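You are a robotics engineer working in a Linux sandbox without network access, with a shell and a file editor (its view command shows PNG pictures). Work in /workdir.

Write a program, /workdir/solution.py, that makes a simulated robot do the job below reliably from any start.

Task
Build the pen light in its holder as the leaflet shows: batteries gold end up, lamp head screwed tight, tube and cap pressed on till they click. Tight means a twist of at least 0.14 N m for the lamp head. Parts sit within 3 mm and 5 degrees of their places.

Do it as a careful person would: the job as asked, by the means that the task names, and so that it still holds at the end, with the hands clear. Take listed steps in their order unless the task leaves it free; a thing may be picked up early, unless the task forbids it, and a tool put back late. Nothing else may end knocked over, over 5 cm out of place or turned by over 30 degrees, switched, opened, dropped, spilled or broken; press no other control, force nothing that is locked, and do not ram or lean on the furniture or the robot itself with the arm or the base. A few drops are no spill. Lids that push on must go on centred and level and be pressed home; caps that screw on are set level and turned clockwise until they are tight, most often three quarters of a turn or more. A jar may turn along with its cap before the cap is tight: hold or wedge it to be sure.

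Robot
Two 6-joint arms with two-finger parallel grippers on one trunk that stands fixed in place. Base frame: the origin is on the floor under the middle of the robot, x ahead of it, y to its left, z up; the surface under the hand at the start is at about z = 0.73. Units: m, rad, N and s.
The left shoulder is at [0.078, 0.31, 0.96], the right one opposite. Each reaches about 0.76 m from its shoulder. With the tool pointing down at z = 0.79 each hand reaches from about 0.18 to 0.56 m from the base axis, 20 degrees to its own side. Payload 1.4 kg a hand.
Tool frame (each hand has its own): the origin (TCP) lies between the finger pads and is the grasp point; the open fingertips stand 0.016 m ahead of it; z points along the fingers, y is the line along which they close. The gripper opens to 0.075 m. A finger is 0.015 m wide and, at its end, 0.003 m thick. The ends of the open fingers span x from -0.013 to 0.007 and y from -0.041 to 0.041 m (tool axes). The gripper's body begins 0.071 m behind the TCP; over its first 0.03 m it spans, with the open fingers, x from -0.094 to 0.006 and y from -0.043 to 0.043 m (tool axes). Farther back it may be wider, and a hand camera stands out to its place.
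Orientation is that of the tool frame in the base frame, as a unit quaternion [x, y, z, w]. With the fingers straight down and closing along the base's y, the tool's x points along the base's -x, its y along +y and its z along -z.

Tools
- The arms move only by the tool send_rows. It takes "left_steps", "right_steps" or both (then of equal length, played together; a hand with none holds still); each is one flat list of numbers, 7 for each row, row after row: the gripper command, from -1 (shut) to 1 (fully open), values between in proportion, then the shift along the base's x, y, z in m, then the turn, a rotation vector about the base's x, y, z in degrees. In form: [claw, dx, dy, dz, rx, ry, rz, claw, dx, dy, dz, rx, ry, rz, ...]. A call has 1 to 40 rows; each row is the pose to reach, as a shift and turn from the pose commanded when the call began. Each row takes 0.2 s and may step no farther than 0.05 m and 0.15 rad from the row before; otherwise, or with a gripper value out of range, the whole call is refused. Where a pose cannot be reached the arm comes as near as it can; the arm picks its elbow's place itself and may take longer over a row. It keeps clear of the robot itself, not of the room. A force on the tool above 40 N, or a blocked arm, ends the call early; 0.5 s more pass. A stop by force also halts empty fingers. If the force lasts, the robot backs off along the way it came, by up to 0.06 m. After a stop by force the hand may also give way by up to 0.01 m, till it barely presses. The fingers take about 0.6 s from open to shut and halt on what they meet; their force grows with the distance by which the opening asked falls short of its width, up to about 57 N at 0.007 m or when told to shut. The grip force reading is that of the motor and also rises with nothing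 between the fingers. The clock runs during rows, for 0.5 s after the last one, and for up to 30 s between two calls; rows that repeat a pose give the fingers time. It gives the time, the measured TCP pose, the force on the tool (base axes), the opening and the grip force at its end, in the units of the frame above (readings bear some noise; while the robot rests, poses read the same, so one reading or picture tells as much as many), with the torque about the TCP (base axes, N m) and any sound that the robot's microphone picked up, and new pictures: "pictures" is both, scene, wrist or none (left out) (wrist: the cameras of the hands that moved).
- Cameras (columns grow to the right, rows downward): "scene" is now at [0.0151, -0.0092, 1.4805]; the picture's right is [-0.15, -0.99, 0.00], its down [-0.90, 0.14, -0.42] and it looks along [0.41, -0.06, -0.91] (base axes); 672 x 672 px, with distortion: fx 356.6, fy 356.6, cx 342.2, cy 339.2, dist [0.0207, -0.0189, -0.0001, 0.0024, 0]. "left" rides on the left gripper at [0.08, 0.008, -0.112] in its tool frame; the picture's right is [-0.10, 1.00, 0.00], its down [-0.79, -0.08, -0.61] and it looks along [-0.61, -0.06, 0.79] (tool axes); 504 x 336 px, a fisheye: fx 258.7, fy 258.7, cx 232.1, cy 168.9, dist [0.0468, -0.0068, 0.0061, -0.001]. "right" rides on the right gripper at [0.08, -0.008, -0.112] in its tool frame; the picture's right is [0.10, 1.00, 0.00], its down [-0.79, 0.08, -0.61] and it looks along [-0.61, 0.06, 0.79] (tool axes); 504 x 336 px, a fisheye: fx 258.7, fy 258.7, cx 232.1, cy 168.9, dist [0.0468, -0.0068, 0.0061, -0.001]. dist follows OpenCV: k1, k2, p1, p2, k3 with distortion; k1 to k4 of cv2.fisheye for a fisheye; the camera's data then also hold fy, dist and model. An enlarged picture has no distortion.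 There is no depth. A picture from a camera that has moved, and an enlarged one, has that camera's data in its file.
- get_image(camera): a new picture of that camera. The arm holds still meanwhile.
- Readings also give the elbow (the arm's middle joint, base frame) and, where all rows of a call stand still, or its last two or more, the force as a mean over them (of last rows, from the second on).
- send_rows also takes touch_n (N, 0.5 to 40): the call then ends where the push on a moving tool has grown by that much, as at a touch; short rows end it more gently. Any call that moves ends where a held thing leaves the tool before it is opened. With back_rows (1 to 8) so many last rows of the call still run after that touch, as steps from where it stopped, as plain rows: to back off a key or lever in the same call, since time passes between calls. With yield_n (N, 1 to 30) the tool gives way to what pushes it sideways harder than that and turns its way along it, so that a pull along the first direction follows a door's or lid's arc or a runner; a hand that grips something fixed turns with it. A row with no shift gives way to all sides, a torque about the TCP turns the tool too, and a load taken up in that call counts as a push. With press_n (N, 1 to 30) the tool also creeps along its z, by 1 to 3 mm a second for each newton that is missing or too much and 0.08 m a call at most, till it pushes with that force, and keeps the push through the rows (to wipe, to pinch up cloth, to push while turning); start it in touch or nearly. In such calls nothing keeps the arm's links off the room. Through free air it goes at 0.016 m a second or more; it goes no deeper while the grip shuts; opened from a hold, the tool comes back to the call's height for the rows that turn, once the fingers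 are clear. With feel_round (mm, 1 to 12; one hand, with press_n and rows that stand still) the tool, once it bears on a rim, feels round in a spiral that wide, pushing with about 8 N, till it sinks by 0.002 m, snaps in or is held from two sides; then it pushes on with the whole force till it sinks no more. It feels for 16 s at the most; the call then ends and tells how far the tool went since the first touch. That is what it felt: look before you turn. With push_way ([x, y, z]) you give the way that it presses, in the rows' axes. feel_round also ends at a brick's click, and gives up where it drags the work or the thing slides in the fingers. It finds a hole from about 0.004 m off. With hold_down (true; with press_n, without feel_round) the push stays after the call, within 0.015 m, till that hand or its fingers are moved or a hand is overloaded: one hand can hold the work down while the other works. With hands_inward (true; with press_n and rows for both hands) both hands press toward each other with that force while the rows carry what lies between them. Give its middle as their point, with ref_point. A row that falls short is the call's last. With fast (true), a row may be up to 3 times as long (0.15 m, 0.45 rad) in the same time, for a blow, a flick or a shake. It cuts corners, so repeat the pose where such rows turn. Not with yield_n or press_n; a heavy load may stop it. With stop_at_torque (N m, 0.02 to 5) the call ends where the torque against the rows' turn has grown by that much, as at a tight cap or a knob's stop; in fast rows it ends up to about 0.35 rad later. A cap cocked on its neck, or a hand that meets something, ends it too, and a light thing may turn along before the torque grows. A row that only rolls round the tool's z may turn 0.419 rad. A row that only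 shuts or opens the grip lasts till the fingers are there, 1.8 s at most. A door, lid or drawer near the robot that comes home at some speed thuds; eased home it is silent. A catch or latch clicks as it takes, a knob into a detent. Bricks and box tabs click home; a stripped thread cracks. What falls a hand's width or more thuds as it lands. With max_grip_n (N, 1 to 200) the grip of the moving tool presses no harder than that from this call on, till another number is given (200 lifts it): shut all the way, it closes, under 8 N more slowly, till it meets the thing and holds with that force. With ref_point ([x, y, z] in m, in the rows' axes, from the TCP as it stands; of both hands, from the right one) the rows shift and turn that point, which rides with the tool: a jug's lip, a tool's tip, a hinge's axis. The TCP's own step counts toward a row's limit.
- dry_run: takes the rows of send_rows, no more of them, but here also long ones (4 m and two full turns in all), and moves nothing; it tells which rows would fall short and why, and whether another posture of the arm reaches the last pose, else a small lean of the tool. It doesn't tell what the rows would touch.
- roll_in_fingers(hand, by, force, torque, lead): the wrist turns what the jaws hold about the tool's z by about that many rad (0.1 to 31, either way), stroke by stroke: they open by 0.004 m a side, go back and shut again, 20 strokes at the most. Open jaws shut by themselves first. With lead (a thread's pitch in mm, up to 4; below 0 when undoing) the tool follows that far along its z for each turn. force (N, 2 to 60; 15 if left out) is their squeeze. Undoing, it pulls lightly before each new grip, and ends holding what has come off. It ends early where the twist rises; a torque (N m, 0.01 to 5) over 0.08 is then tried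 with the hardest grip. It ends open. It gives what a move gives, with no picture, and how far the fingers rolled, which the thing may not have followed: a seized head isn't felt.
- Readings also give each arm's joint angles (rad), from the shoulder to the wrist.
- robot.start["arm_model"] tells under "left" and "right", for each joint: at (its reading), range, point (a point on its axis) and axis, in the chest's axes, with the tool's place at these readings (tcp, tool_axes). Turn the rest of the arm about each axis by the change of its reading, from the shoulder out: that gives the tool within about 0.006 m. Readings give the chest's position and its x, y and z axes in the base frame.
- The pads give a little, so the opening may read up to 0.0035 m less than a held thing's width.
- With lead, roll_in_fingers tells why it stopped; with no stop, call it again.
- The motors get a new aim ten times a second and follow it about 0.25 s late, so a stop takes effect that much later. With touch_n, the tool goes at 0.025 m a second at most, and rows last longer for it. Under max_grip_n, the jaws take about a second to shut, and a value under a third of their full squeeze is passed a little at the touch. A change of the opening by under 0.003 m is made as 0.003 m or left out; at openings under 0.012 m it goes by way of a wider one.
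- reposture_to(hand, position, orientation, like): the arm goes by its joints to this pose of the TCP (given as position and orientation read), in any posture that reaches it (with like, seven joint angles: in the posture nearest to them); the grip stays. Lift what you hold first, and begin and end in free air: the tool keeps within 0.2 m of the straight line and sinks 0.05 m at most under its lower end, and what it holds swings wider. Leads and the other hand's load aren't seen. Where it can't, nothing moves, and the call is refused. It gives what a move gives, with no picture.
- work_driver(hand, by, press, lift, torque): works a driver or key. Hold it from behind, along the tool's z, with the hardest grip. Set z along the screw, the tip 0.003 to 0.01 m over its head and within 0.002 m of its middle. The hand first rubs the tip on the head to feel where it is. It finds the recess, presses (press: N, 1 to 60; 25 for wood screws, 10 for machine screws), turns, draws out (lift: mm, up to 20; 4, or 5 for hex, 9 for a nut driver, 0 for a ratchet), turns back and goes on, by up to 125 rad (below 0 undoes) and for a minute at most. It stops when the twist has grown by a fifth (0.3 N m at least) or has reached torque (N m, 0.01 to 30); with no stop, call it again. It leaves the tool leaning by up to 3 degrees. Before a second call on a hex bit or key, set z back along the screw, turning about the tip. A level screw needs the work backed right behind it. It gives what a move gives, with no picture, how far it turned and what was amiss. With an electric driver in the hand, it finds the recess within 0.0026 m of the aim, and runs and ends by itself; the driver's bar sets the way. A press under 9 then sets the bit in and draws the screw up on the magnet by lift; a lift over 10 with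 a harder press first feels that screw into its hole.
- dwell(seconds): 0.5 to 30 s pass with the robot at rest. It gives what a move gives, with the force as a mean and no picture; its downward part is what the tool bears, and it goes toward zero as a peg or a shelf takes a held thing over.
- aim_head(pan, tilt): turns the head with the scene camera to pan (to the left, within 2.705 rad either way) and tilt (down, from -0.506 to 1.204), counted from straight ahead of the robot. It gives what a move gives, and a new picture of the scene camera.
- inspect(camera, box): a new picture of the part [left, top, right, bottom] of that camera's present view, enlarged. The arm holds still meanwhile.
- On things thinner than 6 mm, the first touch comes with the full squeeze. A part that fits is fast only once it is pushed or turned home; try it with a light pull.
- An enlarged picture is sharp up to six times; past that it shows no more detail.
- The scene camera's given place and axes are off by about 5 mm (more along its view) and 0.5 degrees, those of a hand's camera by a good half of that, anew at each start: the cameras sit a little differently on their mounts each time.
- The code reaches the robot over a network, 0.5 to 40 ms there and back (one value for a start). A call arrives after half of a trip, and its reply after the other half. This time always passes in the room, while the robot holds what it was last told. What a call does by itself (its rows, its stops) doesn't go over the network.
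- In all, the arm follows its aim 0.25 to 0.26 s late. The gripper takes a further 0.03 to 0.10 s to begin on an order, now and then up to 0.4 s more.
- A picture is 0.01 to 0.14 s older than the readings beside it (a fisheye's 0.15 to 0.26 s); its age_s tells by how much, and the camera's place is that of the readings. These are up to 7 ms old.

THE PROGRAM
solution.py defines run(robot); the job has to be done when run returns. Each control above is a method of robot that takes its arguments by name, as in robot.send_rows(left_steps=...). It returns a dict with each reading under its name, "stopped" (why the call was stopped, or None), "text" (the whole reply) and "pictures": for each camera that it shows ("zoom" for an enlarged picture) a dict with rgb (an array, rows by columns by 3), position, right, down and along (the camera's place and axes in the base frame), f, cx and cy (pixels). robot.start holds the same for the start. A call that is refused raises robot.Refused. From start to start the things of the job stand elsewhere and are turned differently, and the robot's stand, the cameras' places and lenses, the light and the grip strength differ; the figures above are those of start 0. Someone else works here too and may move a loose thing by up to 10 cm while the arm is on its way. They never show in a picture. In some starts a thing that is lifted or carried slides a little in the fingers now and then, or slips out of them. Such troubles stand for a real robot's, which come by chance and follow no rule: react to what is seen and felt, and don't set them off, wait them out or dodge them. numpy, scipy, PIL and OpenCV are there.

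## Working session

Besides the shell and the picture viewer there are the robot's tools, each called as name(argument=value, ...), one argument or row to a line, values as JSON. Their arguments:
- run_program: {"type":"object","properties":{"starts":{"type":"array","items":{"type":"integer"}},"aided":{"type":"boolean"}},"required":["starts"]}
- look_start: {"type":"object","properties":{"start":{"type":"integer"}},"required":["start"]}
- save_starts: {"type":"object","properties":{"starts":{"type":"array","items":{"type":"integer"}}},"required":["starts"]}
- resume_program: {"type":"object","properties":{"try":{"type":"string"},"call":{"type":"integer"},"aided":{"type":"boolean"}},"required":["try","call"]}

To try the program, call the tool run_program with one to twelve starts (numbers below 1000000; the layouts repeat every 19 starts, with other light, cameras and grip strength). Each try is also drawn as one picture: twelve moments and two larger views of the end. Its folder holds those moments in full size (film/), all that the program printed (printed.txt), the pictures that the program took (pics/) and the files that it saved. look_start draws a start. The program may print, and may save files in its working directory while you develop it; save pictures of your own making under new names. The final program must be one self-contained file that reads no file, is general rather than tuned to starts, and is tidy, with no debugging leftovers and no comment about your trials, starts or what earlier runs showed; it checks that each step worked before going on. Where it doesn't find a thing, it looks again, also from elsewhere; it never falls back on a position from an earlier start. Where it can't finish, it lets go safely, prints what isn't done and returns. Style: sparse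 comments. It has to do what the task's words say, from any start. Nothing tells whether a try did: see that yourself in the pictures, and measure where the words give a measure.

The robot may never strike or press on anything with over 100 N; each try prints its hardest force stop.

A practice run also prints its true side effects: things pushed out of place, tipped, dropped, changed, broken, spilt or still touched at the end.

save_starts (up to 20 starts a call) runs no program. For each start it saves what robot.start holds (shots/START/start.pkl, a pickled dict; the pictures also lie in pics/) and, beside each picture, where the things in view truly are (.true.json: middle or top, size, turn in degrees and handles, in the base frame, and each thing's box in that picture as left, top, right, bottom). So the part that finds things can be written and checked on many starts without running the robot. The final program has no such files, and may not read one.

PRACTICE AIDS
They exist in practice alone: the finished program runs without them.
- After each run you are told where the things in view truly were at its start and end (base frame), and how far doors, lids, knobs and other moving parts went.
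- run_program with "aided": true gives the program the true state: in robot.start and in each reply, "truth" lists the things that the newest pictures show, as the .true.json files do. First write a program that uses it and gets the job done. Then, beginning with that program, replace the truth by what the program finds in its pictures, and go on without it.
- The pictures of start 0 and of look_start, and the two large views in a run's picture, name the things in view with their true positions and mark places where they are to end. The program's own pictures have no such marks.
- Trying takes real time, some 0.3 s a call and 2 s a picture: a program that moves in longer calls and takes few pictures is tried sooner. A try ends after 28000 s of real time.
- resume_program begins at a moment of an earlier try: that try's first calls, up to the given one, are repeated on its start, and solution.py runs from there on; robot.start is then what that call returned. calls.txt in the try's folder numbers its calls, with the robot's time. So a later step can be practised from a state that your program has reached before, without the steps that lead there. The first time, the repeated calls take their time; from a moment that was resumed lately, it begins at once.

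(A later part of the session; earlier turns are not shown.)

run_program(
  starts=[45,46,47,48,49,50,51,52,53,54,55,56],
  aided=true,
)

```text
start 45: the program ran to its end; ended at 1281 s after 595 calls; force stops 0; side effects: none; picture: runs/073_start45/film.png
truly, at the start (base frame, m): slim battery middle [0.47, 0.151, 0.757], turned -71.0 degrees; slim battery middle [0.483, 0.113, 0.757], turned -71.0 degrees; slim battery middle [0.495, 0.075, 0.757], turned -71.0 degrees; pink liner middle [0.656, -0.353, 0.78], turned -45.0 degrees; lamp head middle [0.518, -0.232, 0.748], turned 158.0 degrees; clear tube middle [0.41, -0.223, 0.747], turned -66.0 degrees; end cap middle [0.583, 0.03, 0.739], turned -114.0 degrees; blue liner middle [0.49, -0.33, 0.79], turned -90.0 degrees; small parcel middle [0.555, 0.37, 0.76], turned -6.0 degrees; peg block middle [0.535, -0.33, 0.744], turned -90.0 degrees; small parcel middle [0.575, -0.58, 0.76], turned 7.0 degrees
truly, at the end (base frame, m): slim battery middle [0.543, -0.099, 0.803], turned -87.0 degrees; slim battery middle [0.53, -0.094, 0.803], turned -98.0 degrees; slim battery middle [0.532, -0.107, 0.803], turned -78.0 degrees; pink liner middle [0.534, -0.099, 0.89], turned -32.0 degrees; lamp head middle [0.535, -0.1, 0.827], turned 166.0 degrees; clear tube middle [0.535, -0.1, 0.889], turned -153.0 degrees; end cap middle [0.535, -0.1, 0.942], turned -113.0 degrees; blue liner middle [0.49, -0.33, 0.79], turned -90.0 degrees; small parcel middle [0.555, 0.37, 0.76], turned -6.0 degrees; peg block middle [0.535, -0.33, 0.744], turned -90.0 degrees; battery block middle [0.483, 0.111, 0.739], turned -72.0 degrees; small parcel middle [0.575, -0.58, 0.76], turned 7.0 degrees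; pen light grip middle [0.535, -0.1, 0.777], turned -90.0 degrees
The pen light is built.

start 46: the program ran to its end; ended at 1770 s after 841 calls; force stops 0; side effects: none; picture: runs/073_start46/film.png
truly, at the start (base frame, m): slim battery middle [0.399, 0.156, 0.757], turned -52.0 degrees; slim battery middle [0.423, 0.125, 0.757], turned -52.0 degrees; slim battery middle [0.448, 0.093, 0.757], turned -52.0 degrees; pink liner middle [0.685, -0.092, 0.78], turned 57.0 degrees; lamp head middle [0.623, -0.203, 0.748], turned 30.0 degrees; clear tube middle [0.483, -0.172, 0.747], turned 175.0 degrees; end cap middle [0.413, -0.019, 0.739], turned 171.0 degrees; battery block middle [0.423, 0.125, 0.739], turned -52.0 degrees; blue liner middle [0.49, -0.28, 0.79], turned -90.0 degrees; pen light grip middle [0.535, -0.05, 0.777], turned -90.0 degrees; peg block middle [0.535, -0.28, 0.744], turned -90.0 degrees; small parcel middle [0.555, 0.42, 0.76], turned -6.0 degrees
truly, at the end (base frame, m): slim battery middle [0.543, -0.051, 0.803], turned -69.0 degrees; slim battery middle [0.529, -0.044, 0.803], turned -57.0 degrees; slim battery middle [0.531, -0.058, 0.803], turned -59.0 degrees; pink liner middle [0.534, -0.049, 0.89], turned 63.0 degrees; lamp head middle [0.535, -0.05, 0.827], turned 55.0 degrees; clear tube middle [0.535, -0.05, 0.889], turned 95.0 degrees; end cap middle [0.535, -0.05, 0.942], turned -171.0 degrees; blue liner middle [0.49, -0.28, 0.79], turned -90.0 degrees; small parcel middle [0.555, 0.42, 0.76], turned -6.0 degrees; peg block middle [0.535, -0.28, 0.744], turned -90.0 degrees; battery block middle [0.424, 0.12, 0.739], turned -53.0 degrees; small parcel middle [0.575, -0.53, 0.76],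 turned 7.0 degrees
The pen light is built.

start 47: the program ran to its end; ended at 1329 s after 624 calls; force stops 0; side effects: none; picture: runs/073_start47/film.png
truly, at the start (base frame, m): slim battery middle [0.553, 0.285, 0.757], turned -82.0 degrees; slim battery middle [0.559, 0.245, 0.757], turned -82.0 degrees; slim battery middle [0.564, 0.205, 0.757], turned -82.0 degrees; pink liner middle [0.574, -0.061, 0.78], turned -4.0 degrees; lamp head middle [0.503, 0.137, 0.748], turned -97.0 degrees; clear tube middle [0.649, -0.049, 0.747], turned -157.0 degrees; end cap middle [0.55, -0.305, 0.739], turned 17.0 degrees; small parcel middle [0.575, -0.43, 0.76], turned 7.0 degrees; blue liner middle [0.49, -0.18, 0.79], turned -90.0 degrees; small parcel middle [0.555, 0.52, 0.76], turned -6.0 degrees; peg block middle [0.535, -0.18, 0.744], turned -90.0 degrees
truly, at the end (base frame, m): pink liner middle [0.536, 0.05, 0.89], turned -11.0 degrees; lamp head middle [0.535, 0.05, 0.827], turned -102.0 degrees; clear tube middle [0.535, 0.05, 0.889], turned 139.0 degrees; end cap middle [0.535, 0.05, 0.942], turned 63.0 degrees; blue liner middle [0.49, -0.18, 0.79], turned -90.0 degrees; small parcel middle [0.575, -0.43, 0.76], turned 7.0 degrees; small parcel middle [0.555, 0.52, 0.76], turned -6.0 degrees; battery block middle [0.559, 0.245, 0.739], turned -82.0 degrees; peg block middle [0.535, -0.18, 0.744], turned -90.0 degrees
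The pen light is built.

start 48: the program ran to its end; ended at 1471 s after 681 calls; force stops 0; side effects: none; picture: runs/073_start48/film.png
truly, at the start (base frame, m): slim battery middle [0.476, 0.083, 0.757], turned -124.0 degrees; slim battery middle [0.453, 0.05, 0.757], turned -124.0 degrees; slim battery middle [0.431, 0.017, 0.757], turned -124.0 degrees; pink liner middle [0.465, -0.112, 0.78], turned 31.0 degrees; lamp head middle [0.687, 0.029, 0.748], turned 9.0 degrees; clear tube middle [0.655, -0.085, 0.747], turned 23.0 degrees; end cap middle [0.463, -0.254, 0.739], turned 160.0 degrees; pen light grip middle [0.535, -0.15, 0.777], turned -90.0 degrees; blue liner middle [0.49, -0.38, 0.79], turned -90.0 degrees; peg block middle [0.535, -0.38, 0.744], turned -90.0 degrees; battery block middle [0.453, 0.05, 0.739], turned -124.0 degrees; small parcel middle [0.555, 0.32, 0.76], turned -6.0 degrees
truly, at the end (base frame, m): slim battery middle [0.532, -0.157, 0.803], turned -133.0 degrees; slim battery middle [0.532, -0.143, 0.803], turned -132.0 degrees; slim battery middle [0.543, -0.149, 0.803], turned -142.0 degrees; pink liner middle [0.536, -0.149, 0.89], turned 67.0 degrees; lamp head middle [0.535, -0.15, 0.827], turned -10.0 degrees; clear tube middle [0.535, -0.15, 0.889], turned 157.0 degrees; end cap middle [0.535, -0.15, 0.942], turned -111.0 degrees; blue liner middle [0.49, -0.38, 0.79], turned -90.0 degrees; peg block middle [0.535, -0.38, 0.744], turned -90.0 degrees; small parcel middle [0.555, 0.32, 0.76], turned -6.0 degrees; pen light grip middle [0.535, -0.15, 0.777], turned -90.0 degrees; small parcel middle [0.575, -0.63, 0.76], turned 7.0 degrees
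Looking again: the clear tube slipped out of the fingers.
The pen light is built.

start 49: the program ran to its end; ended at 1909 s after 914 calls; force stops 0; side effects: none; picture: runs/073_start49/film.png
truly, at the start (base frame, m): slim battery middle [0.467, 0.094, 0.757], turned -84.0 degrees; slim battery middle [0.471, 0.054, 0.757], turned -84.0 degrees; slim battery middle [0.475, 0.014, 0.757], turned -84.0 degrees; pink liner middle [0.331, -0.199, 0.78], turned -33.0 degrees; lamp head middle [0.642, -0.092, 0.748], turned -157.0 degrees; clear tube middle [0.501, -0.072, 0.747], turned -72.0 degrees; end cap middle [0.432, -0.221, 0.739], turned 120.0 degrees; pen light grip middle [0.535, -0.15, 0.777], turned -90.0 degrees; blue liner middle [0.49, -0.38, 0.79], turned -90.0 degrees; small parcel middle [0.555, 0.32, 0.76], turned -6.0 degrees; battery block middle [0.471, 0.054, 0.739], turned -84.0 degrees; peg block middle [0.535, -0.38, 0.744], turned -90.0 degrees
truly, at the end (base frame, m): slim battery middle [0.544, -0.149, 0.803], turned -102.0 degrees; slim battery middle [0.531, -0.144, 0.803], turned -109.0 degrees; slim battery middle [0.532, -0.156, 0.803], turned -95.0 degrees; pink liner middle [0.536, -0.15, 0.89], turned -18.0 degrees; lamp head middle [0.535, -0.15, 0.827], turned 166.0 degrees; clear tube middle [0.535, -0.15, 0.889], turned -18.0 degrees; end cap middle [0.535, -0.15, 0.942], turned 59.0 degrees; blue liner middle [0.49, -0.38, 0.79], turned -90.0 degrees; peg block middle [0.535, -0.38, 0.744], turned -90.0 degrees; small parcel middle [0.555, 0.32, 0.76], turned -6.0 degrees; pen light grip middle [0.535, -0.15, 0.777], turned -90.0 degrees; small parcel middle [0.575, -0.63, 0.76], turned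 7.0 degrees; battery block middle [0.471, 0.054, 0.739], turned -84.0 degrees
The pen light is built.

start 50: the program ran to its end; ended at 1711 s after 821 calls; force stops 0; side effects: none; picture: runs/073_start50/film.png
truly, at the start (base frame, m): slim battery middle [0.496, 0.13, 0.757], turned -86.0 degrees; slim battery middle [0.499, 0.09, 0.757], turned -86.0 degrees; slim battery middle [0.501, 0.05, 0.757], turned -86.0 degrees; pink liner middle [0.569, -0.167, 0.78], turned 65.0 degrees; lamp head middle [0.37, 0.162, 0.748], turned -135.0 degrees; clear tube middle [0.661, 0.148, 0.747], turned -105.0 degrees; end cap middle [0.436, 0.086, 0.739], turned 87.0 degrees; pen light grip middle [0.535, -0.05, 0.777], turned -90.0 degrees; blue liner middle [0.49, -0.28, 0.79], turned -90.0 degrees; battery block middle [0.499, 0.09, 0.739], turned -86.0 degrees; peg block middle [0.535, -0.28, 0.744], turned -90.0 degrees; small parcel middle [0.555, 0.42, 0.76], turned -6.0 degrees
truly, at the end (base frame, m): slim battery middle [0.543, -0.051, 0.803], turned -94.0 degrees; slim battery middle [0.529, -0.044, 0.803], turned -89.0 degrees; slim battery middle [0.53, -0.056, 0.803], turned -89.0 degrees; pink liner middle [0.536, -0.05, 0.89], turned 77.0 degrees; lamp head middle [0.535, -0.05, 0.827], turned -147.0 degrees; clear tube middle [0.535, -0.05, 0.889], turned 138.0 degrees; end cap middle [0.535, -0.05, 0.942], turned 96.0 degrees; blue liner middle [0.49, -0.28, 0.79], turned -90.0 degrees; small parcel middle [0.555, 0.42, 0.76], turned -6.0 degrees; peg block middle [0.535, -0.28, 0.744], turned -90.0 degrees; small parcel middle [0.575, -0.53, 0.76], turned 7.0 degrees; battery block middle [0.498, 0.087, 0.739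], turned -86.0 degrees
The pen light is built.

start 51: the program ran to its end; ended at 1476 s after 720 calls; force stops 0; side effects: none; picture: runs/073_start51/film.png
truly, at the start (base frame, m): slim battery middle [0.436, 0.072, 0.757], turned -73.0 degrees; slim battery middle [0.448, 0.034, 0.757], turned -73.0 degrees; slim battery middle [0.46, -0.004, 0.757], turned -73.0 degrees; pink liner middle [0.484, -0.267, 0.78], turned 175.0 degrees; lamp head middle [0.675, -0.002, 0.748], turned -102.0 degrees; clear tube middle [0.626, -0.22, 0.747], turned -153.0 degrees; end cap middle [0.463, -0.1, 0.739], turned 19.0 degrees; blue liner middle [0.49, -0.38, 0.79], turned -90.0 degrees; battery block middle [0.448, 0.034, 0.739], turned -73.0 degrees; peg block middle [0.535, -0.38, 0.744], turned -90.0 degrees; small parcel middle [0.575, -0.63, 0.76], turned 7.0 degrees; pen light grip middle [0.535, -0.15, 0.777], turned -90.0 degrees; small parcel middle [0.555, 0.32, 0.76], turned -6.0 degrees
truly, at the end (base frame, m): slim battery middle [0.543, -0.149, 0.803], turned -65.0 degrees; slim battery middle [0.53, -0.144, 0.803], turned -108.0 degrees; slim battery middle [0.53, -0.157, 0.803], turned -74.0 degrees; pink liner middle [0.535, -0.15, 0.908], turned 173.0 degrees; lamp head middle [0.535, -0.15, 0.827], turned -120.0 degrees; clear tube middle [0.535, -0.15, 0.889], turned -138.0 degrees; end cap middle [0.366, 0.214, 0.739], turned 48.0 degrees; blue liner middle [0.49, -0.38, 0.79], turned -90.0 degrees; small parcel middle [0.555, 0.32, 0.76], turned -6.0 degrees; peg block middle [0.535, -0.38, 0.744], turned -90.0 degrees; pen light grip middle [0.535, -0.15, 0.777], turned -91.0 degrees
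Looking again: the pink liner doesn't slide down.
Stopped: the pink liner could not be fitted. Not fitted: pink liner, end cap.

start 52: the program ran to its end; ended at 1454 s after 689 calls; force stops 0; side effects: none; picture: runs/073_start52/film.png
truly, at the start (base frame, m): slim battery middle [0.489, 0.155, 0.757], turned -100.0 degrees; slim battery middle [0.482, 0.115, 0.757], turned -100.0 degrees; slim battery middle [0.475, 0.076, 0.757], turned -100.0 degrees; pink liner middle [0.624, -0.179, 0.78], turned -58.0 degrees; lamp head middle [0.741, -0.051, 0.748], turned 103.0 degrees; clear tube middle [0.359, -0.234, 0.747], turned 91.0 degrees; end cap middle [0.525, -0.177, 0.739], turned -89.0 degrees; small parcel middle [0.555, 0.42, 0.76], turned -6.0 degrees; blue liner middle [0.49, -0.28, 0.79], turned -90.0 degrees; small parcel middle [0.575, -0.53, 0.76], turned 7.0 degrees; peg block middle [0.535, -0.28, 0.744], turned -90.0 degrees
truly, at the end (base frame, m): slim battery middle [0.543, -0.051, 0.803], turned -105.0 degrees; slim battery middle [0.53, -0.057, 0.803], turned -122.0 degrees; slim battery middle [0.531, -0.043, 0.803], turned -86.0 degrees; pink liner middle [0.535, -0.049, 0.89], turned -39.0 degrees; lamp head middle [0.535, -0.05, 0.827], turned 98.0 degrees; clear tube middle [0.535, -0.05, 0.889], turned -76.0 degrees; end cap middle [0.535, -0.05, 0.942], turned -84.0 degrees; blue liner middle [0.49, -0.28, 0.79], turned -90.0 degrees; small parcel middle [0.555, 0.42, 0.76], turned -6.0 degrees; peg block middle [0.535, -0.28, 0.744], turned -90.0 degrees; small parcel middle [0.575, -0.53, 0.76], turned 7.0 degrees; battery block middle [0.481, 0.114, 0.739], turned -99.0 degrees
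The pen light is built.

start 53: the program ran to its end; ended at 1286 s after 596 calls; force stops 0; side effects: none; picture: runs/073_start53/film.png
truly, at the start (base frame, m): slim battery middle [0.509, 0.19, 0.757], turned -53.0 degrees; slim battery middle [0.534, 0.158, 0.757], turned -53.0 degrees; slim battery middle [0.558, 0.126, 0.757], turned -53.0 degrees; pink liner middle [0.722, -0.109, 0.78], turned 36.0 degrees; lamp head middle [0.546, 0.312, 0.748], turned -45.0 degrees; clear tube middle [0.437, 0.012, 0.747], turned -30.0 degrees; end cap middle [0.623, -0.121, 0.739], turned 118.0 degrees; battery block middle [0.534, 0.158, 0.739], turned -53.0 degrees; blue liner middle [0.59, -0.23, 0.79], turned -90.0 degrees; small parcel middle [0.655, 0.47, 0.76], turned -6.0 degrees; small parcel middle [0.675, -0.48, 0.76], turned 7.0 degrees
truly, at the end (base frame, m): slim battery middle [0.644, 0.0, 0.803], turned -64.0 degrees; pink liner middle [0.635, 0.001, 0.89], turned 70.0 degrees; lamp head middle [0.635, 0.0, 0.827], turned -71.0 degrees; clear tube middle [0.635, 0.0, 0.889], turned 157.0 degrees; end cap middle [0.635, 0.0, 0.942], turned 142.0 degrees; blue liner middle [0.59, -0.23, 0.79], turned -90.0 degrees; battery block middle [0.532, 0.158, 0.739], turned -52.0 degrees; small parcel middle [0.655, 0.47, 0.76], turned -6.0 degrees
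The pen light is built.

start 54: the program ran to its end; ended at 1656 s after 787 calls; force stops 0; side effects: none; picture: runs/073_start54/film.png
truly, at the start (base frame, m): slim battery middle [0.525, 0.123, 0.757], turned -121.0 degrees; slim battery middle [0.505, 0.089, 0.757], turned -121.0 degrees; slim battery middle [0.484, 0.054, 0.757], turned -121.0 degrees; pink liner middle [0.684, -0.117, 0.78], turned -105.0 degrees; lamp head middle [0.545, -0.162, 0.748], turned 148.0 degrees; clear tube middle [0.374, -0.052, 0.747], turned 14.0 degrees; end cap middle [0.671, -0.226, 0.739], turned -71.0 degrees; small parcel middle [0.555, 0.42, 0.76], turned -6.0 degrees; blue liner middle [0.49, -0.28, 0.79], turned -90.0 degrees; small parcel middle [0.575, -0.53, 0.76], turned 7.0 degrees; peg block middle [0.535, -0.28, 0.744], turned -90.0 degrees
truly, at the end (base frame, m): slim battery middle [0.53, -0.057, 0.803], turned -131.0 degrees; slim battery middle [0.53, -0.043, 0.803], turned -124.0 degrees; slim battery middle [0.542, -0.05, 0.803], turned -148.0 degrees; pink liner middle [0.534, -0.049, 0.89], turned -70.0 degrees; lamp head middle [0.535, -0.05, 0.827], turned 160.0 degrees; clear tube middle [0.535, -0.05, 0.889], turned 76.0 degrees; end cap middle [0.535, -0.05, 0.942], turned -29.0 degrees; blue liner middle [0.49, -0.28, 0.79], turned -90.0 degrees; small parcel middle [0.555, 0.42, 0.76], turned -6.0 degrees; peg block middle [0.535, -0.28, 0.744], turned -90.0 degrees; small parcel middle [0.575, -0.53, 0.76], turned 7.0 degrees; battery block middle [0.505, 0.089, 0.739], turned -122.0 degrees
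The pen light is built.

start 55: the program ran to its end; ended at 1349 s after 625 calls; force stops 0; side effects: none; picture: runs/073_start55/film.png
truly, at the start (base frame, m): slim battery middle [0.467, 0.238, 0.757], turned -102.0 degrees; slim battery middle [0.458, 0.199, 0.757], turned -102.0 degrees; slim battery middle [0.45, 0.16, 0.757], turned -102.0 degrees; pink liner middle [0.582, -0.117, 0.78], turned 46.0 degrees; lamp head middle [0.54, 0.268, 0.748], turned 71.0 degrees; clear tube middle [0.67, 0.167, 0.747], turned -103.0 degrees; end cap middle [0.509, -0.102, 0.739], turned -46.0 degrees; blue liner middle [0.49, -0.23, 0.79], turned -90.0 degrees; small parcel middle [0.575, -0.48, 0.76], turned 7.0 degrees; peg block middle [0.535, -0.23, 0.744], turned -90.0 degrees; small parcel middle [0.555, 0.47, 0.76], turned -6.0 degrees
truly, at the end (base frame, m): slim battery middle [0.532, -0.006, 0.803], turned -117.0 degrees; slim battery middle [0.532, 0.008, 0.803], turned -125.0 degrees; slim battery middle [0.543, 0.001, 0.803], turned -109.0 degrees; pink liner middle [0.534, -0.001, 0.89], turned 71.0 degrees; lamp head middle [0.535, 0.0, 0.827], turned 45.0 degrees; clear tube middle [0.535, 0.0, 0.889], turned 138.0 degrees; end cap middle [0.535, 0.0, 0.942], turned -40.0 degrees; blue liner middle [0.49, -0.23, 0.79], turned -90.0 degrees; battery block middle [0.459, 0.199, 0.739], turned -103.0 degrees; small parcel middle [0.555, 0.47, 0.76], turned -6.0 degrees; small parcel middle [0.575, -0.48, 0.76], turned 7.0 degrees; peg block middle [0.535, -0.23, 0.744], turned -90.0 degrees
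The pen light is built.

start 56: the program ran to its end; ended at 1707 s after 796 calls; force stops 0; side effects: none; picture: runs/073_start56/film.png
truly, at the start (base frame, m): slim battery middle [0.348, 0.08, 0.757], turned -71.0 degrees; slim battery middle [0.361, 0.042, 0.757], turned -71.0 degrees; slim battery middle [0.375, 0.004, 0.757], turned -71.0 degrees; pink liner middle [0.719, -0.12, 0.78], turned 133.0 degrees; lamp head middle [0.51, -0.145, 0.748], turned 163.0 degrees; clear tube middle [0.625, -0.122, 0.747], turned -86.0 degrees; end cap middle [0.542, 0.119, 0.739], turned 43.0 degrees; battery block middle [0.361, 0.042, 0.739], turned -71.0 degrees; pen light grip middle [0.535, 0.0, 0.777], turned -90.0 degrees; blue liner middle [0.49, -0.23, 0.79], turned -90.0 degrees; small parcel middle [0.575, -0.48, 0.76], turned 7.0 degrees; peg block middle [0.535, -0.23, 0.744], turned -90.0 degrees
truly, at the end (base frame, m): slim battery middle [0.543, -0.001, 0.803], turned -70.0 degrees; slim battery middle [0.53, 0.006, 0.803], turned -67.0 degrees; slim battery middle [0.53, -0.006, 0.803], turned -79.0 degrees; pink liner middle [0.534, 0.0, 0.89], turned 165.0 degrees; lamp head middle [0.535, 0.0, 0.827], turned -153.0 degrees; clear tube middle [0.535, 0.0, 0.889], turned 15.0 degrees; end cap middle [0.535, 0.0, 0.942], turned 15.0 degrees; blue liner middle [0.49, -0.23, 0.79], turned -90.0 degrees; small parcel middle [0.555, 0.47, 0.76], turned -6.0 degrees; small parcel middle [0.575, -0.48, 0.76], turned 7.0 degrees; peg block middle [0.535, -0.23, 0.744], turned -90.0 degrees; battery block middle [0.365, 0.039, 0.739], turned -72.0 degrees
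The pen light is built.
```

```bash
cd /workdir; dev/t 51 1290 1480 | cut -c1-230 | tail -32
```

```text
1290s grasp error [-0.2 -0.6 1.7 0.3 0.1 0.0] | sink 33.0
1304s v114 l tube 0.85/513 0.94/196 [-0.7 -0.1 17.0] * 
1304s v115 r tube 0.82/511 0.90/196 [0.8 -2.0 0.2] * 
1304s v116 s tube 0.86/523 0.93/196 [-0.1 -0.0 0.1] | seated True [-0.4 -0.7 25.3] [0.2 1.1]
1315s v117 r iner 0.91/432 [-1.0 -1.2 -0.7] 
1319s v118 r iner 0.91/196 [0.7 -2.5 0.0] | [0.1 -2.4] 7.5 0.30 | [-0.1 -0.2] 7.3 0.70 | grasp error [0.1 -0.2 -0.5 0.5 0.3 0.3] | sink 33.0
1340s v119 l tube 0.84/509 0.93/196 [-0.5 0.1 17.4] * 
1340s v120 r tube 0.81/507 0.89/196 [1.0 -1.8 -0.2] * 
1340s v121 s tube 0.86/521 0.93/196 [-0.2 0.1 0.1] | seated True [-0.4 -0.7 25.3] [0.2 1.1]
1347s v122 r iner 0.91/423 [-0.3 0.8 -0.4] 
1352s v123 r iner 0.91/196 [-0.4 -0.0 -0.1] | [-0.4 -1.5] 8.3 0.20 | [0.3 -0.5] 7.9 0.40 | grasp error [0.4 -0.5 0.3 0.3 -0.1 0.0] | sink 33.0
1372s v124 l tube 0.84/512 0.94/196 [-0.7 -0.1 17.1] * 
1372s v125 r tube 0.82/508 0.91/196 [1.5 -2.0 0.1] * 
1372s v126 s tube 0.85/522 0.94/196 [-0.1 0.0 0.1] | seated True [-0.4 -0.7 25.3] [0.2 1.1]
1380s v127 r iner 0.92/426 [0.1 0.1 -0.2] 
1384s v128 r iner 0.91/196 [0.0 -1.0 0.5] | [-0.2 -1.0] 7.1 0.40 | grasp error [-0.9 -1.3 1.8 0.2 0.1 0.2] | sink 33.0
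1405s v129 l tube 0.85/506 0.94/196 [-0.5 0.1 17.5] * 
1405s v130 r tube 0.82/508 0.91/196 [-0.8 0.7 -1.3] * 
1405s v131 s tube 0.85/522 0.95/196 [-0.1 0.0 0.1] | seated True [-0.4 -0.7 25.3] [0.2 1.1]
1413s v132 r iner 0.90/448 [-0.7 -0.7 -0.7] 
1417s v133 r iner 0.90/196 [0.2 -1.0 0.5] | [1.1 -2.3] 6.4 0.30 | [-0.6 -0.1] 6.8 0.80 | grasp error [-0.4 -0.1 2.0 0.7 0.0 0.3] | sink 33.0
1439s v134 l tube 0.84/511 0.93/196 [-0.5 -0.1 17.3] * 
1439s v135 r tube 0.83/507 0.89/196 [0.7 -1.4 -0.0] * 
1439s v136 s tube 0.85/522 0.94/196 [-0.2 0.1 0.1] | seated True [-0.4 -0.7 25.4] [0.2 1.2]
1448s v137 r iner 0.91/430 [-0.7 -0.2 -0.1] 
1452s v138 r iner 0.90/196 [-0.2 -0.2 -0.1] | [0.7 -1.6] 6.7 0.20 | [0.5 -0.7] 5.7 0.40 | grasp error [0.6 -0.7 2.6 0.4 -0.1 -0.2] | sink 33.0
1475s v139 l tube 0.85/510 0.95/196 [-0.6 -0.0 17.3] * 
1475s v140 r tube 0.82/509 0.91/196 [0.9 -2.2 -0.0] * 
1475s v141 s tube 0.85/522 0.94/196 [-0.1 0.0 0.0] | seated True [-0.4 -0.7 25.3] [0.1 1.2] | PRINT Stopped: the pink liner could not be fitted. Not fitted: pink liner, end cap. | cpu 89
```

```bash
cd /workdir && dev/ins liner 073; grep -c "sink" runs/07[23]*/log.txt runs/067*/log.txt | sed 's/runs.//; s/.log.txt//; s/_start/ /' | paste -sd' '
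```

```text
073_start45 |40: 12/11 35/33 56/56 70/70
073_start46 |48: -0/2 -3/-6 7/6 29/28 49/50 71/70
073_start47 |44: -0/3 -3/-6 6/8 28/26 48/49 70/70
073_start48 |36: 9/8 30/28 45/46 67/69
073_start49 |36: -0/2 -4/-6 13/13 35/33 51/52 70/71
073_start50 |44: -0/3 -1/-2 8/6 27/28 49/49 69/70
073_start51 |40: -0/6 -2/-3 9/9 32/30 51/51 69/70
073_start52 |44: 9/7 30/29 51/50 67/69
073_start53 |68: 8/7 33/32 54/54 68/68
073_start54 |48: 7/6 29/28 50/52 71/71
073_start55 |48: 8/6 33/31 54/53 69/69
073_start56 |52: 7/8 31/29 51/51 68/70
072 27:1 072 36:1 072 37:1 072 38:1 072 39:1 072 40:1 072 41:1 072 42:1 072 43:1 072 44:1 073 45:1 073 46:1 073 47:1 073 48:1 073 49:1 073 50:1 073 51:10 073 52:1 073 53:1 073 54:1 073 55:1 073 56:1 067 21:1 067 27:0 067 29:1 067 30:1 067 31:1 067 32:1 067 33:1 067 34:1
```

```bash
cd /workdir && wc -l src/*.py && cat src/h_job.py
```

```text
  141 src/a_kin.py
  141 src/b_shape.py
  118 src/c_parts.py
  253 src/d_vision.py
  304 src/e_arm.py
  255 src/f_scene.py
  212 src/g_plan.py
  445 src/h_job.py
 1869 total


# ---------------------------------------------------------------- handling parts

ENTERED, SHORTFALL = 0.003, 0.009
TRIAL_TURNS = np.array([0, 2, 1, 3, 2, 0]) / 3
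TRIAL_SHIFTS = [*np.zeros((3, 3)), *ring(0.0005, 0, count=3)]


def leaning(arm, T, degrees):
    """The pose leant toward the arm."""
    inward = unit((SHOULDER[arm.side] - T[:3, 3]) * [1, 1, 0])
    return moved(T, np.r_[0, 0, 0, np.radians(degrees) * np.cross(UP, inward)])


class Seat(namedtuple("Seat", "base mouth depth home turn", defaults=[0])):
    """mouth: the part's pose in its base as it starts in; depth: how far the hand sets it in; home: where it ends.

    turn: by up to how many degrees it is turned between tries, as a close fit binds in some places."""

    def approach(self, arm):
        """The motions from where the part is set to where it hovers, upright and leaning."""
        mouth = self.base.world @ self.mouth
        return raised(np.array([mouth, leaning(arm, mouth, 10)]), 0.025) @ inv(raised(mouth, -self.depth))


class Handler:
    """Takes parts, sets them in and puts them down."""

    def __init__(self, scene):
        self.scene, self.planner = scene, Planner(scene)

    def lookout(self, arm, ahead=0.29, aside=0.385, tilt=45):
        """Joints at which the hand's camera faces the holder; by default, from out of the way."""
        holder = self.scene.loose(HOLDER)
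        place = np.array([ahead, np.sign(SHOULDER[arm.side][1]) * aside, 0.99])
        way = (holder.middle if holder else BENCH_MIDDLE) - place
        return joints_for(arm.side, pose(place, tool_axes(np.degrees(np.arctan2(way[1], way[0])), tilt))) - arm.offset

    def travel(self, arm, goal):
        if (goal != arm.q).any():
            stops = self.planner.route(arm, goal)
            arm.sweep(*(q for q, before in zip(stops, [arm.q] + stops) if (q != before).any()))

    def draw_near(self, arm, point, sink=0.0):
        arm.set_jaws(OPEN)
        self.travel(arm, self.planner.vantage(arm, point, sink))

    def prepare(self):
        """Clears the view, and calibrates each hand's camera on its fingers and each arm on the bench."""
        scene = self.scene
        for arm in scene.arms:
            scene.confirm([arm.camera.view(apply(arm.hand.T, [0, 0, -0.015]), 0.07)], arm.fingers, need=0.3)
            arm.move(self.lookout(arm))
        holder = self.locate(HOLDER)
        for arm in scene.arms:
            scene.confirm([arm.camera.view(holder.middle, 0.2)], list(scene.things))
        return holder

    def locate(self, kind):
        """A loose thing of that kind, looked for from other places too if need be."""
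        scene = self.scene
        scene.take_stock()
        for arm, aside in [(arm, aside) for aside in (0.24, 0.42) for arm in scene.arms]:
            if not scene.loose(kind):
                self.travel(arm, self.lookout(arm, 0.42, aside, 10))
                scene.search(Survey(arm.camera.view(apply(arm.camera.world, UP), 1)))
                self.travel(arm, self.lookout(arm))
        if not scene.loose(kind):
            raise Setback(f"no {kind.name} is to be seen")
        return scene.loose(kind)

    def reach(self, part, plan):
        """Brings the open fingers round the part. Gives the pose that the hand was aimed at."""
        scene, arm = self.scene, plan.arm
        grasp = inv(part.world) @ plan.start @ plan.grasp
        arm.snapped = False
        arm.set_jaws(wide_enough(part.kind))
        self.travel(arm, arm.joints(raised(part.world @ grasp, HOVER)))
        landmarks = scene.family(part.parent) if part.kind is BATTERY and part.parent else part.lineage()[:2]
        if not scene.see(arm.camera, landmarks):
            raise Setback(f"the {part.kind.name} is not where it was")
        self.planner.failures.append((arm, part.world @ grasp))
        arm.glide(raised(part.world @ grasp, 0.025))
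        arm.glide(arm.over(part.world @ grasp, 0.007))
        if not scene.see(arm.camera, [part]):
            raise Setback(f"the {part.kind.name} is not between the fingers")
        goal, stretched = part.world @ grasp, arm.q[2] < STRETCHED
        for _ in range(3):
            if stretched:
                arm.dip(goal)
            else:
                arm.trim(goal, PAD, 0.0012)
                arm.lower(apply(arm.hand.T, PAD)[2] - apply(goal, PAD)[2], within=0.002)
            note("grasp error", gap(arm.hand.T, goal))  #DBG
            miss = apply(arm.hand.T, PAD) - apply(goal, PAD)
            if miss[2] > -0.004:
                break
        if norm(miss) > 0.006:
            raise Setback(f"the fingers don't get round the {part.kind.name}")
        self.planner.failures.pop()
        return goal

    def return_to(self, part):
        """Brings open fingers round a part that is set in. Gives their arm."""
        plan = self.planner.in_place(part)
        self.reach(part, plan)
        return plan.arm

    def take(self, part, plan):
        scene, arm = self.scene, plan.arm
        goal = self.reach(part, plan)
        arm.set_jaws(0, part.kind.squeeze)
        note("width", arm.width)  #DBG
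        if not part.kind.radius < arm.width < 2 * part.kind.radius + 0.003:
            raise Setback(f"the fingers missed the {part.kind.name}")
        in_hand = inv(plan.grasp)
        part.T = moved(in_hand, gap(in_hand, inv(arm.hand.T) @ goal @ in_hand) * [1, 0, 1, 0, 1, 0])
        part.parent, arm.held = arm.hand, part
        scene.belief.reset(part, slippage(part))
        arm.glide(raised(arm.hand.T, HOVER))
        self.check_hold(arm)
        note("in hand", gap(in_hand, part.T))  #DBG

    def check_hold(self, arm):
        scene, part = self.scene, arm.held
        view = scene.close_up(arm.camera, [part], 0.02)
        for doubt in (0.25, 25):
            scene.belief.loosen(part, doubt * slippage(part))
            if scene.confirm([view], [part]):
                return
        raise Setback(f"the {part.kind.name} has shifted in the fingers")

    def put_down(self, arm, T):
        part = arm.held
        self.travel(arm, arm.joints(raised(T @ inv(part.T), HOVER)))
        with suppress(Setback):
            self.check_hold(arm)
        goal = T @ inv(part.T)
        arm.glide(arm.over(goal, 0.009))
        arm.trim(goal, PAD, 0.005)
        arm.lower(arm.hand.T[2, 3] - goal[2, 3] - 0.004)
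        arm.lower(arm.hand.T[2, 3] - goal[2, 3] + 0.002, force=1.5)
        arm.held = None
        part.attach(None)

    def withdraw(self):
        """Puts down what is still held, lets go, and takes the hands out of the way."""
        for arm in sorted(self.scene.arms, key=lambda arm: bool(arm.held)):
            if arm.held:
                self.lift(arm)
            if arm.held:
                self.put_down(arm, self.planner.berth_for_held(arm))
            if arm.opening == 0:
                arm.relax()
                arm.set_jaws(arm.width + 0.021)
            if norm(arm.q - self.lookout(arm)) > 0.3:
                self.lift(arm)
                self.travel(arm, self.lookout(arm))

    @contextmanager
    def attempt(self):
        """Steps that end with the hands empty and out of the way, whether or not they went well."""
        try:
            yield
            self.withdraw()
        except Setback as setback:
            print(f"Looking again: {setback}.")
            with suppress(Setback):
                self.withdraw()
            self.withdraw()

    def lift(self, arm):
        with suppress(Setback):
            arm.glide(raised(arm.hand.T, HOVER))

    def fetch(self, part, seat):
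        """Takes the part in a hold that suits the seat, if need be by way of the table. Gives the plan."""
        scene = self.scene
        for count in range(4):
            goals = raised(seat.base.world @ seat.mouth, -seat.depth) @ SPINS
            carry = self.planner.carrier(part, goals, seat, seat.turn)
            plan, bother = carry(part.world), 3 * (count + 1)
            detour = self.planner.detour(part, carry, plan.cost - bother) if plan.cost > bother + 1 else Plan()
            note("PLAN", part.kind.name, *[f"{p.arm.side} {p.cost:.1f} {np.degrees(np.arctan2(p.grasp[0, 2], -p.grasp[2, 2])):.0f} {mrad(p.goal[:3, 3])}" if p.arm else "-" for p in (plan, detour)])  #DBG
            if not detour.arm:
                break
            self.take(part, detour)
            self.put_down(detour.arm, detour.goal)
            self.withdraw()
            scene.forget(part)
            laid, part, plan = part, self.locate(part.kind), Plan()
            if part.reversible and not laid.reversible:
                part.choose_top(laid.world[:3, 2])
        if not plan.arm:
            raise Setback(f"the {part.kind.name} can't be reached")
        self.take(part, plan)
        return plan

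    def watch(self, arm, base, mouth):
        """Looks at the held part and its base from both hands. Gives the part's pose at the mouth."""
        scene, part = self.scene, arm.held
        views = [each.camera.view(apply(base.world, mouth[:3, 3]), 0.055 + part.kind.height / 2)
                 for each in (arm, arm.other)]
        for doubt, some in [(0, views), (20, views), (0, views[:1]), (0, views[1:])]:
            scene.belief.loosen(part, doubt * slippage(part))
            if scene.confirm(some, [part], base.lineage()[:2]):
                return inv(base.world @ mouth) @ part.world
        raise Setback(f"the {base.kind.name} is not seen under the {part.kind.name}")

    def set_in(self, part, seat):
        """Fetches the part and sets it into its seat. Gives the arm, its fingers still shut, and the part."""
        plan = self.fetch(part, seat)
        self.insert(plan, seat)
        part, plan.arm.held = plan.arm.held, None
        part.attach(seat.base)
        return plan.arm, part

    def insert(self, plan, seat):
        """Lowers the held part into its seat."""
        arm, part, base = plan.arm, plan.arm.held, seat.base
        centred = pose(seat.mouth[:3, 3], base.world[:3, :3].T @ plan.goal[:3, :3])
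        for count, (turn, shift) in enumerate(zip(TRIAL_TURNS, TRIAL_SHIFTS)):
            mouth = moved(centred @ spin(-turn * seat.turn), shift)
            self.travel(arm, arm.joints(arm.over(base.world @ mouth @ inv(part.T), 0.025)))
            if count == 0:
                self.draw_near(arm.other, apply(base.world, mouth[:3, 3]), 0.025 + seat.depth)
            self.line_up(arm, base, mouth)
            depth = self.feed(arm, base, mouth, seat.depth)
            if depth > np.clip(seat.depth - SHORTFALL, ENTERED, 0.01):
                return
            if seat.turn:
                self.peel_off(arm, base, mouth, depth)
            arm.glide(raised(arm.hand.T, 0.012))
        raise Setback(f"the {part.kind.name} doesn't go in")

    def feed(self, arm, base, mouth, wanted):
        """Lowers the held part lightly into the mouth, and then stage by stage. Gives the depth reached."""
        part = arm.held
        for _ in range(2):
            arm.lower((part.world - base.world @ mouth)[2, 3] + 0.006, force=1.5)
            before, depth = 0, self.depth_in(arm, base, mouth)
            if not ENTERED / 3 < depth < ENTERED:
                break
        while before + ENTERED < depth < wanted - SHORTFALL:
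            arm.slide(base.world @ raised(mouth, -min(depth + 0.022, wanted)) @ inv(part.T))
            before, depth = depth, self.depth_in(arm, base, mouth)
        return depth

    def peel_off(self, arm, base, mouth, depth):
        """Tips the held part off the mouth: where it binds, a straight lift would take the pen along."""
        part = arm.held
        for degrees in (10, 6):
            arm.slide(raised(leaning(arm, part.world, degrees), max(depth, 0) + 0.004) @ inv(part.T))
            depth = self.depth_in(arm, base, mouth)
            if depth < -0.002 or part.world[:3, 2] @ base.world[:3, 2] < np.cos(np.radians(4)):
                break

    def line_up(self, arm, base, mouth):
        """Brings the held part just over its pose at the mouth."""
        part = arm.held
        self.scene.belief.loosen(part, slippage(part) / 4)
        for within in np.linspace(0.0004, 0.0008, 7):
            self.watch(arm, base, mouth)
            if arm.trim(base.world @ mouth @ inv(part.T), part.T[:3, 3], within):
                break
        arm.lower((part.world - base.world @ mouth)[2, 3] - 0.003)

    def depth_in(self, arm, base, mouth):
        """How deep the held part is both felt and seen to be in the mouth; 0 if it is beside it."""
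        belief, felt = self.scene.belief, -(inv(base.world @ mouth) @ arm.held.world)[2, 3]
        belief.loosen(arm.hand, SLACK)
        belief.loosen(arm.held, slippage(arm.held) / 4)
        belief.loosen(base.lineage()[-2], IN_HOLDER)
        T = self.watch(arm, base, mouth)
        crossing = T[:3, 3] - T[:3, 2] * T[2, 3] / T[2, 2]
        note("depth", -T[2, 3], felt, crossing, T[:2, 2] / 1000 * 57.3)  #DBG
        return min(-T[2, 3], felt + 0.001) * (norm(crossing) < max(0.004, -0.4 * T[2, 3]))


# ---------------------------------------------------------------- the job

STROKE, THREAD_PITCH = 78, 0.002
RUNNING_TORQUE, TIGHT_TORQUE = 0.15, 0.3
CATCH = 0.0014  # how far a catch holds its part up till it clicks
ON_CATCH = 0.1249 + CATCH / 2


def twist(arm, centre, degrees, step, squeeze, limit):
    """Turns clockwise, bearing down lightly. True if the torque has grown by the limit."""
    arm.set_jaws(0, squeeze)
    try:
        angles = np.linspace(0, -degrees, int(degrees / step) + 2)[1:]
        arm.turn(arm.hand.T, centre, angles, force=3, stop_at_torque=limit)
        return arm.reply[arm.side + "_ft_torque"][2] > limit + 0.03
    except Resistance:
        return True
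    finally:
        note("twist", squeeze, arm.reply[arm.side + "_ft_torque"][2] + 1e-3 and f"{arm.reply[arm.side + '_ft_torque'][2]:.2f}", arm.width, apply(arm.hand.T, PAD) - centre)  #DBG
        arm.relax()


def screw(handler, seat, part, arm):
    if arm:
        handler.withdraw()
    axis = seat.base.world @ seat.mouth
    home = raised(axis, -seat.home)
    part.T = raised(seat.mouth, min(part.T[2, 3], -seat.depth))
    handler.scene.belief.reset(part, spread([0.5, 0.5, 2], [1, 1, 0]))
    plan = handler.planner.carrier(part, home @ SPINS, sweep=STROKE)(home)
    if not plan.arm:
        raise Setback(f"there is no room to turn the {part.kind.name}")
    arm, centre = plan.arm, axis[:3, 3]
    start = handler.reach(part, plan._replace(start=part.world @ inv(home) @ plan.goal))
    snug = False
    for _ in range(22):
        if snug and any(twist(arm, centre, degrees, 0.5, 35, TIGHT_TORQUE) for degrees in range(2, 9)):
            return
        snug = not snug and twist(arm, centre, STROKE, 2.5, 20, RUNNING_TORQUE)
        sink = np.clip(part.T[2, 3] + seat.home, 0, THREAD_PITCH * STROKE / 360)
        part.T, start = raised(part.T, -sink), raised(start, -sink)
        arm.set_jaws(wide_enough(part.kind))
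        arm.turn(start, centre, np.linspace(np.degrees(gap(start, arm.hand.T)[5]), 3, 22)[1:])
        arm.glide(start)
    raise Setback(f"the {part.kind.name} doesn't come tight")


def bear_on(seat, part, arm, forces):
    return arm.push(part.world[:3, 3], max(part.T[2, 3] - seat.mouth[2, 3] + seat.home, 0), forces)


def rest(handler, seat, part, arm):
    if arm:
        bear_on(seat, part, arm, [3])


def press(handler, seat, part, arm):
    arm = arm or handler.return_to(part)
    arm.set_jaws(0, 40)
    if not bear_on(seat, part, arm, range(10, 35, 4)):
        raise Setback(f"the {part.kind.name} doesn't click")


def let_sink(handler, seat, part, arm):
    """Lets go, and feels whether the part has slid down. Where it binds, turns it a little either way."""
    if part.T[2, 3] < seat.mouth[2, 3] - seat.home + 0.003:
        return
    arm = arm or handler.return_to(part)
    for share in (0.5, -1, 1.2, -1.4):
        arm.relax()
        arm.set_jaws(wide_enough(part.kind))
        arm.set_jaws(0, part.kind.squeeze)
        note("sink", arm.width)  #DBG
        if abs(arm.width - 2 * part.kind.radius) > 0.003:
            return
        arm.turn(arm.hand.T, seat.base.world[:3, 3], np.linspace(0, share * seat.turn, 8)[1:])
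    raise Setback(f"the {part.kind.name} doesn't slide down")


def install(handler, kind, seat, fasten=None, part=None):
    """Sets a part in and fastens it. After a setback it goes on from what is seen."""
    scene, home = handler.scene, raised(seat.mouth, -seat.home)
    built, fast = set(scene.family(seat.base.lineage()[-1])) - {part}, not fasten
    within = 0.003 if kind.shape.opaque else 0.005  # a clear part's depth is told by its click
    for _ in range(7):
        with handler.attempt():
            arm = None
            if not part or part.T[2, 3] > seat.mouth[2, 3] - ENTERED:
                arm, part = handler.set_in(part or handler.locate(kind), seat)
            if fasten:
                fasten(handler, seat, part, arm)
            part.T, fast = home, True
        handled = [thing for thing in scene.things if thing.kind is kind and thing not in built]
        for thing in handled:
            scene.forget(thing.lineage()[-1] if thing.loose else thing)
        laid_down = handled and all(thing.loose for thing in handled)
        part = None if laid_down else scene.seated(kind, seat.base, home, seat.home - seat.depth)
        if part and fast and norm(gap(home, part.T)[:3]) < within and part.T[2, 2] > np.cos(np.radians(5)):
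            part.T = home
            scene.belief.reset(part, spread(0.3, [0.4, 0.4, 0]))
            return part
    raise Setback(f"the {kind.name} could not be fitted")


def cap_height(handler, cap):
    """How high the cap stands over the lamp head, whose edges are plainer than the tube's."""
    scene, (_, _, head, grip, _) = handler.scene, cap.lineage()
    for arm in scene.arms:
        handler.draw_near(arm, cap.middle)
    scene.belief.loosen(cap, spread(1.5, [1, 1, 0]))
    seen = all(scene.see(arm.camera, [head, grip], [cap]) for arm in scene.arms)
    note("GAUGE", (inv(head.world) @ cap.world)[:3, 3])  #DBG
    scene.belief.loosen(cap, spread(0.5, 0))
    seen &= scene.confirm([scene.close_up(arm.camera, [part], 0.01) for arm in scene.arms for part in (head, cap)],
                          [head], [cap])
    note("GAUGE", (inv(head.world) @ cap.world)[:3, 3], truth(handler, "tube", "cap"))  #DBG
    handler.withdraw()
    if not seen:
        raise Setback(f"the {cap.kind.name} is not seen well")
    return (inv(head.world) @ cap.world)[2, 3]


def fit_tube(handler, seat):
    """The tube's ends look alike, but only one has the catch for the cap: laid on that one, it stands higher."""
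    scene, tube, enough = handler.scene, None, ON_CATCH
    for _ in range(6):
        tube = install(handler, TUBE, seat, part=tube)
        cap = install(handler, CAP, Seat(tube, TUBE_TOP, 0.011, 0.011), rest)
        on_tube, height = cap.T, None
        with handler.attempt():
            height = cap_height(handler, cap)
            handler.take(cap, handler.planner.in_place(cap))
        scene.forget(cap)
        note("GAUGE", truth(handler, "tube", "cap"))  #DBG
        if height is None or scene.seated(CAP, tube, on_tube):
            continue
        if height > enough:
            return install(handler, TUBE, seat, press, tube)
        enough = min(enough, height + CATCH / 2)
        tube.choose_top(-UP)
    raise Setback(f"neither end of the {TUBE.name} takes the {CAP.name}")


def run(robot):
    handler = Handler(Scene(robot))
    to_do = [BATTERY] * len(CHAMBERS) + [HEAD, TUBE, LINER, CAP]

    def done(part):
        note(truth(handler, "tube", "liner", "cap"))  #DBG
        to_do.remove(part.kind)
        return part

    try:
        grip = handler.scene.family(handler.prepare())[1]
        for chamber in CHAMBERS:
            done(install(handler, BATTERY, Seat(grip, chamber, 0.019, 0.04)))
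        head = done(install(handler, HEAD, Seat(grip, pose(), 0.006, 0.012), screw))
        tube = done(fit_tube(handler, Seat(head, pose(0.0315 * UP), 0.007, 0.0075)))
        done(install(handler, LINER, Seat(tube, TUBE_TOP, 0.07, 0.104, turn=22), let_sink))
        done(install(handler, CAP, Seat(tube, TUBE_TOP, 0.011, 0.012), press))
        print("The pen light is built.")
    except Setback as setback:
        with suppress(Setback):
            handler.withdraw()
        print(f"Stopped: {setback}. Not fitted: {', '.join(kind.name for kind in to_do)}.")
```

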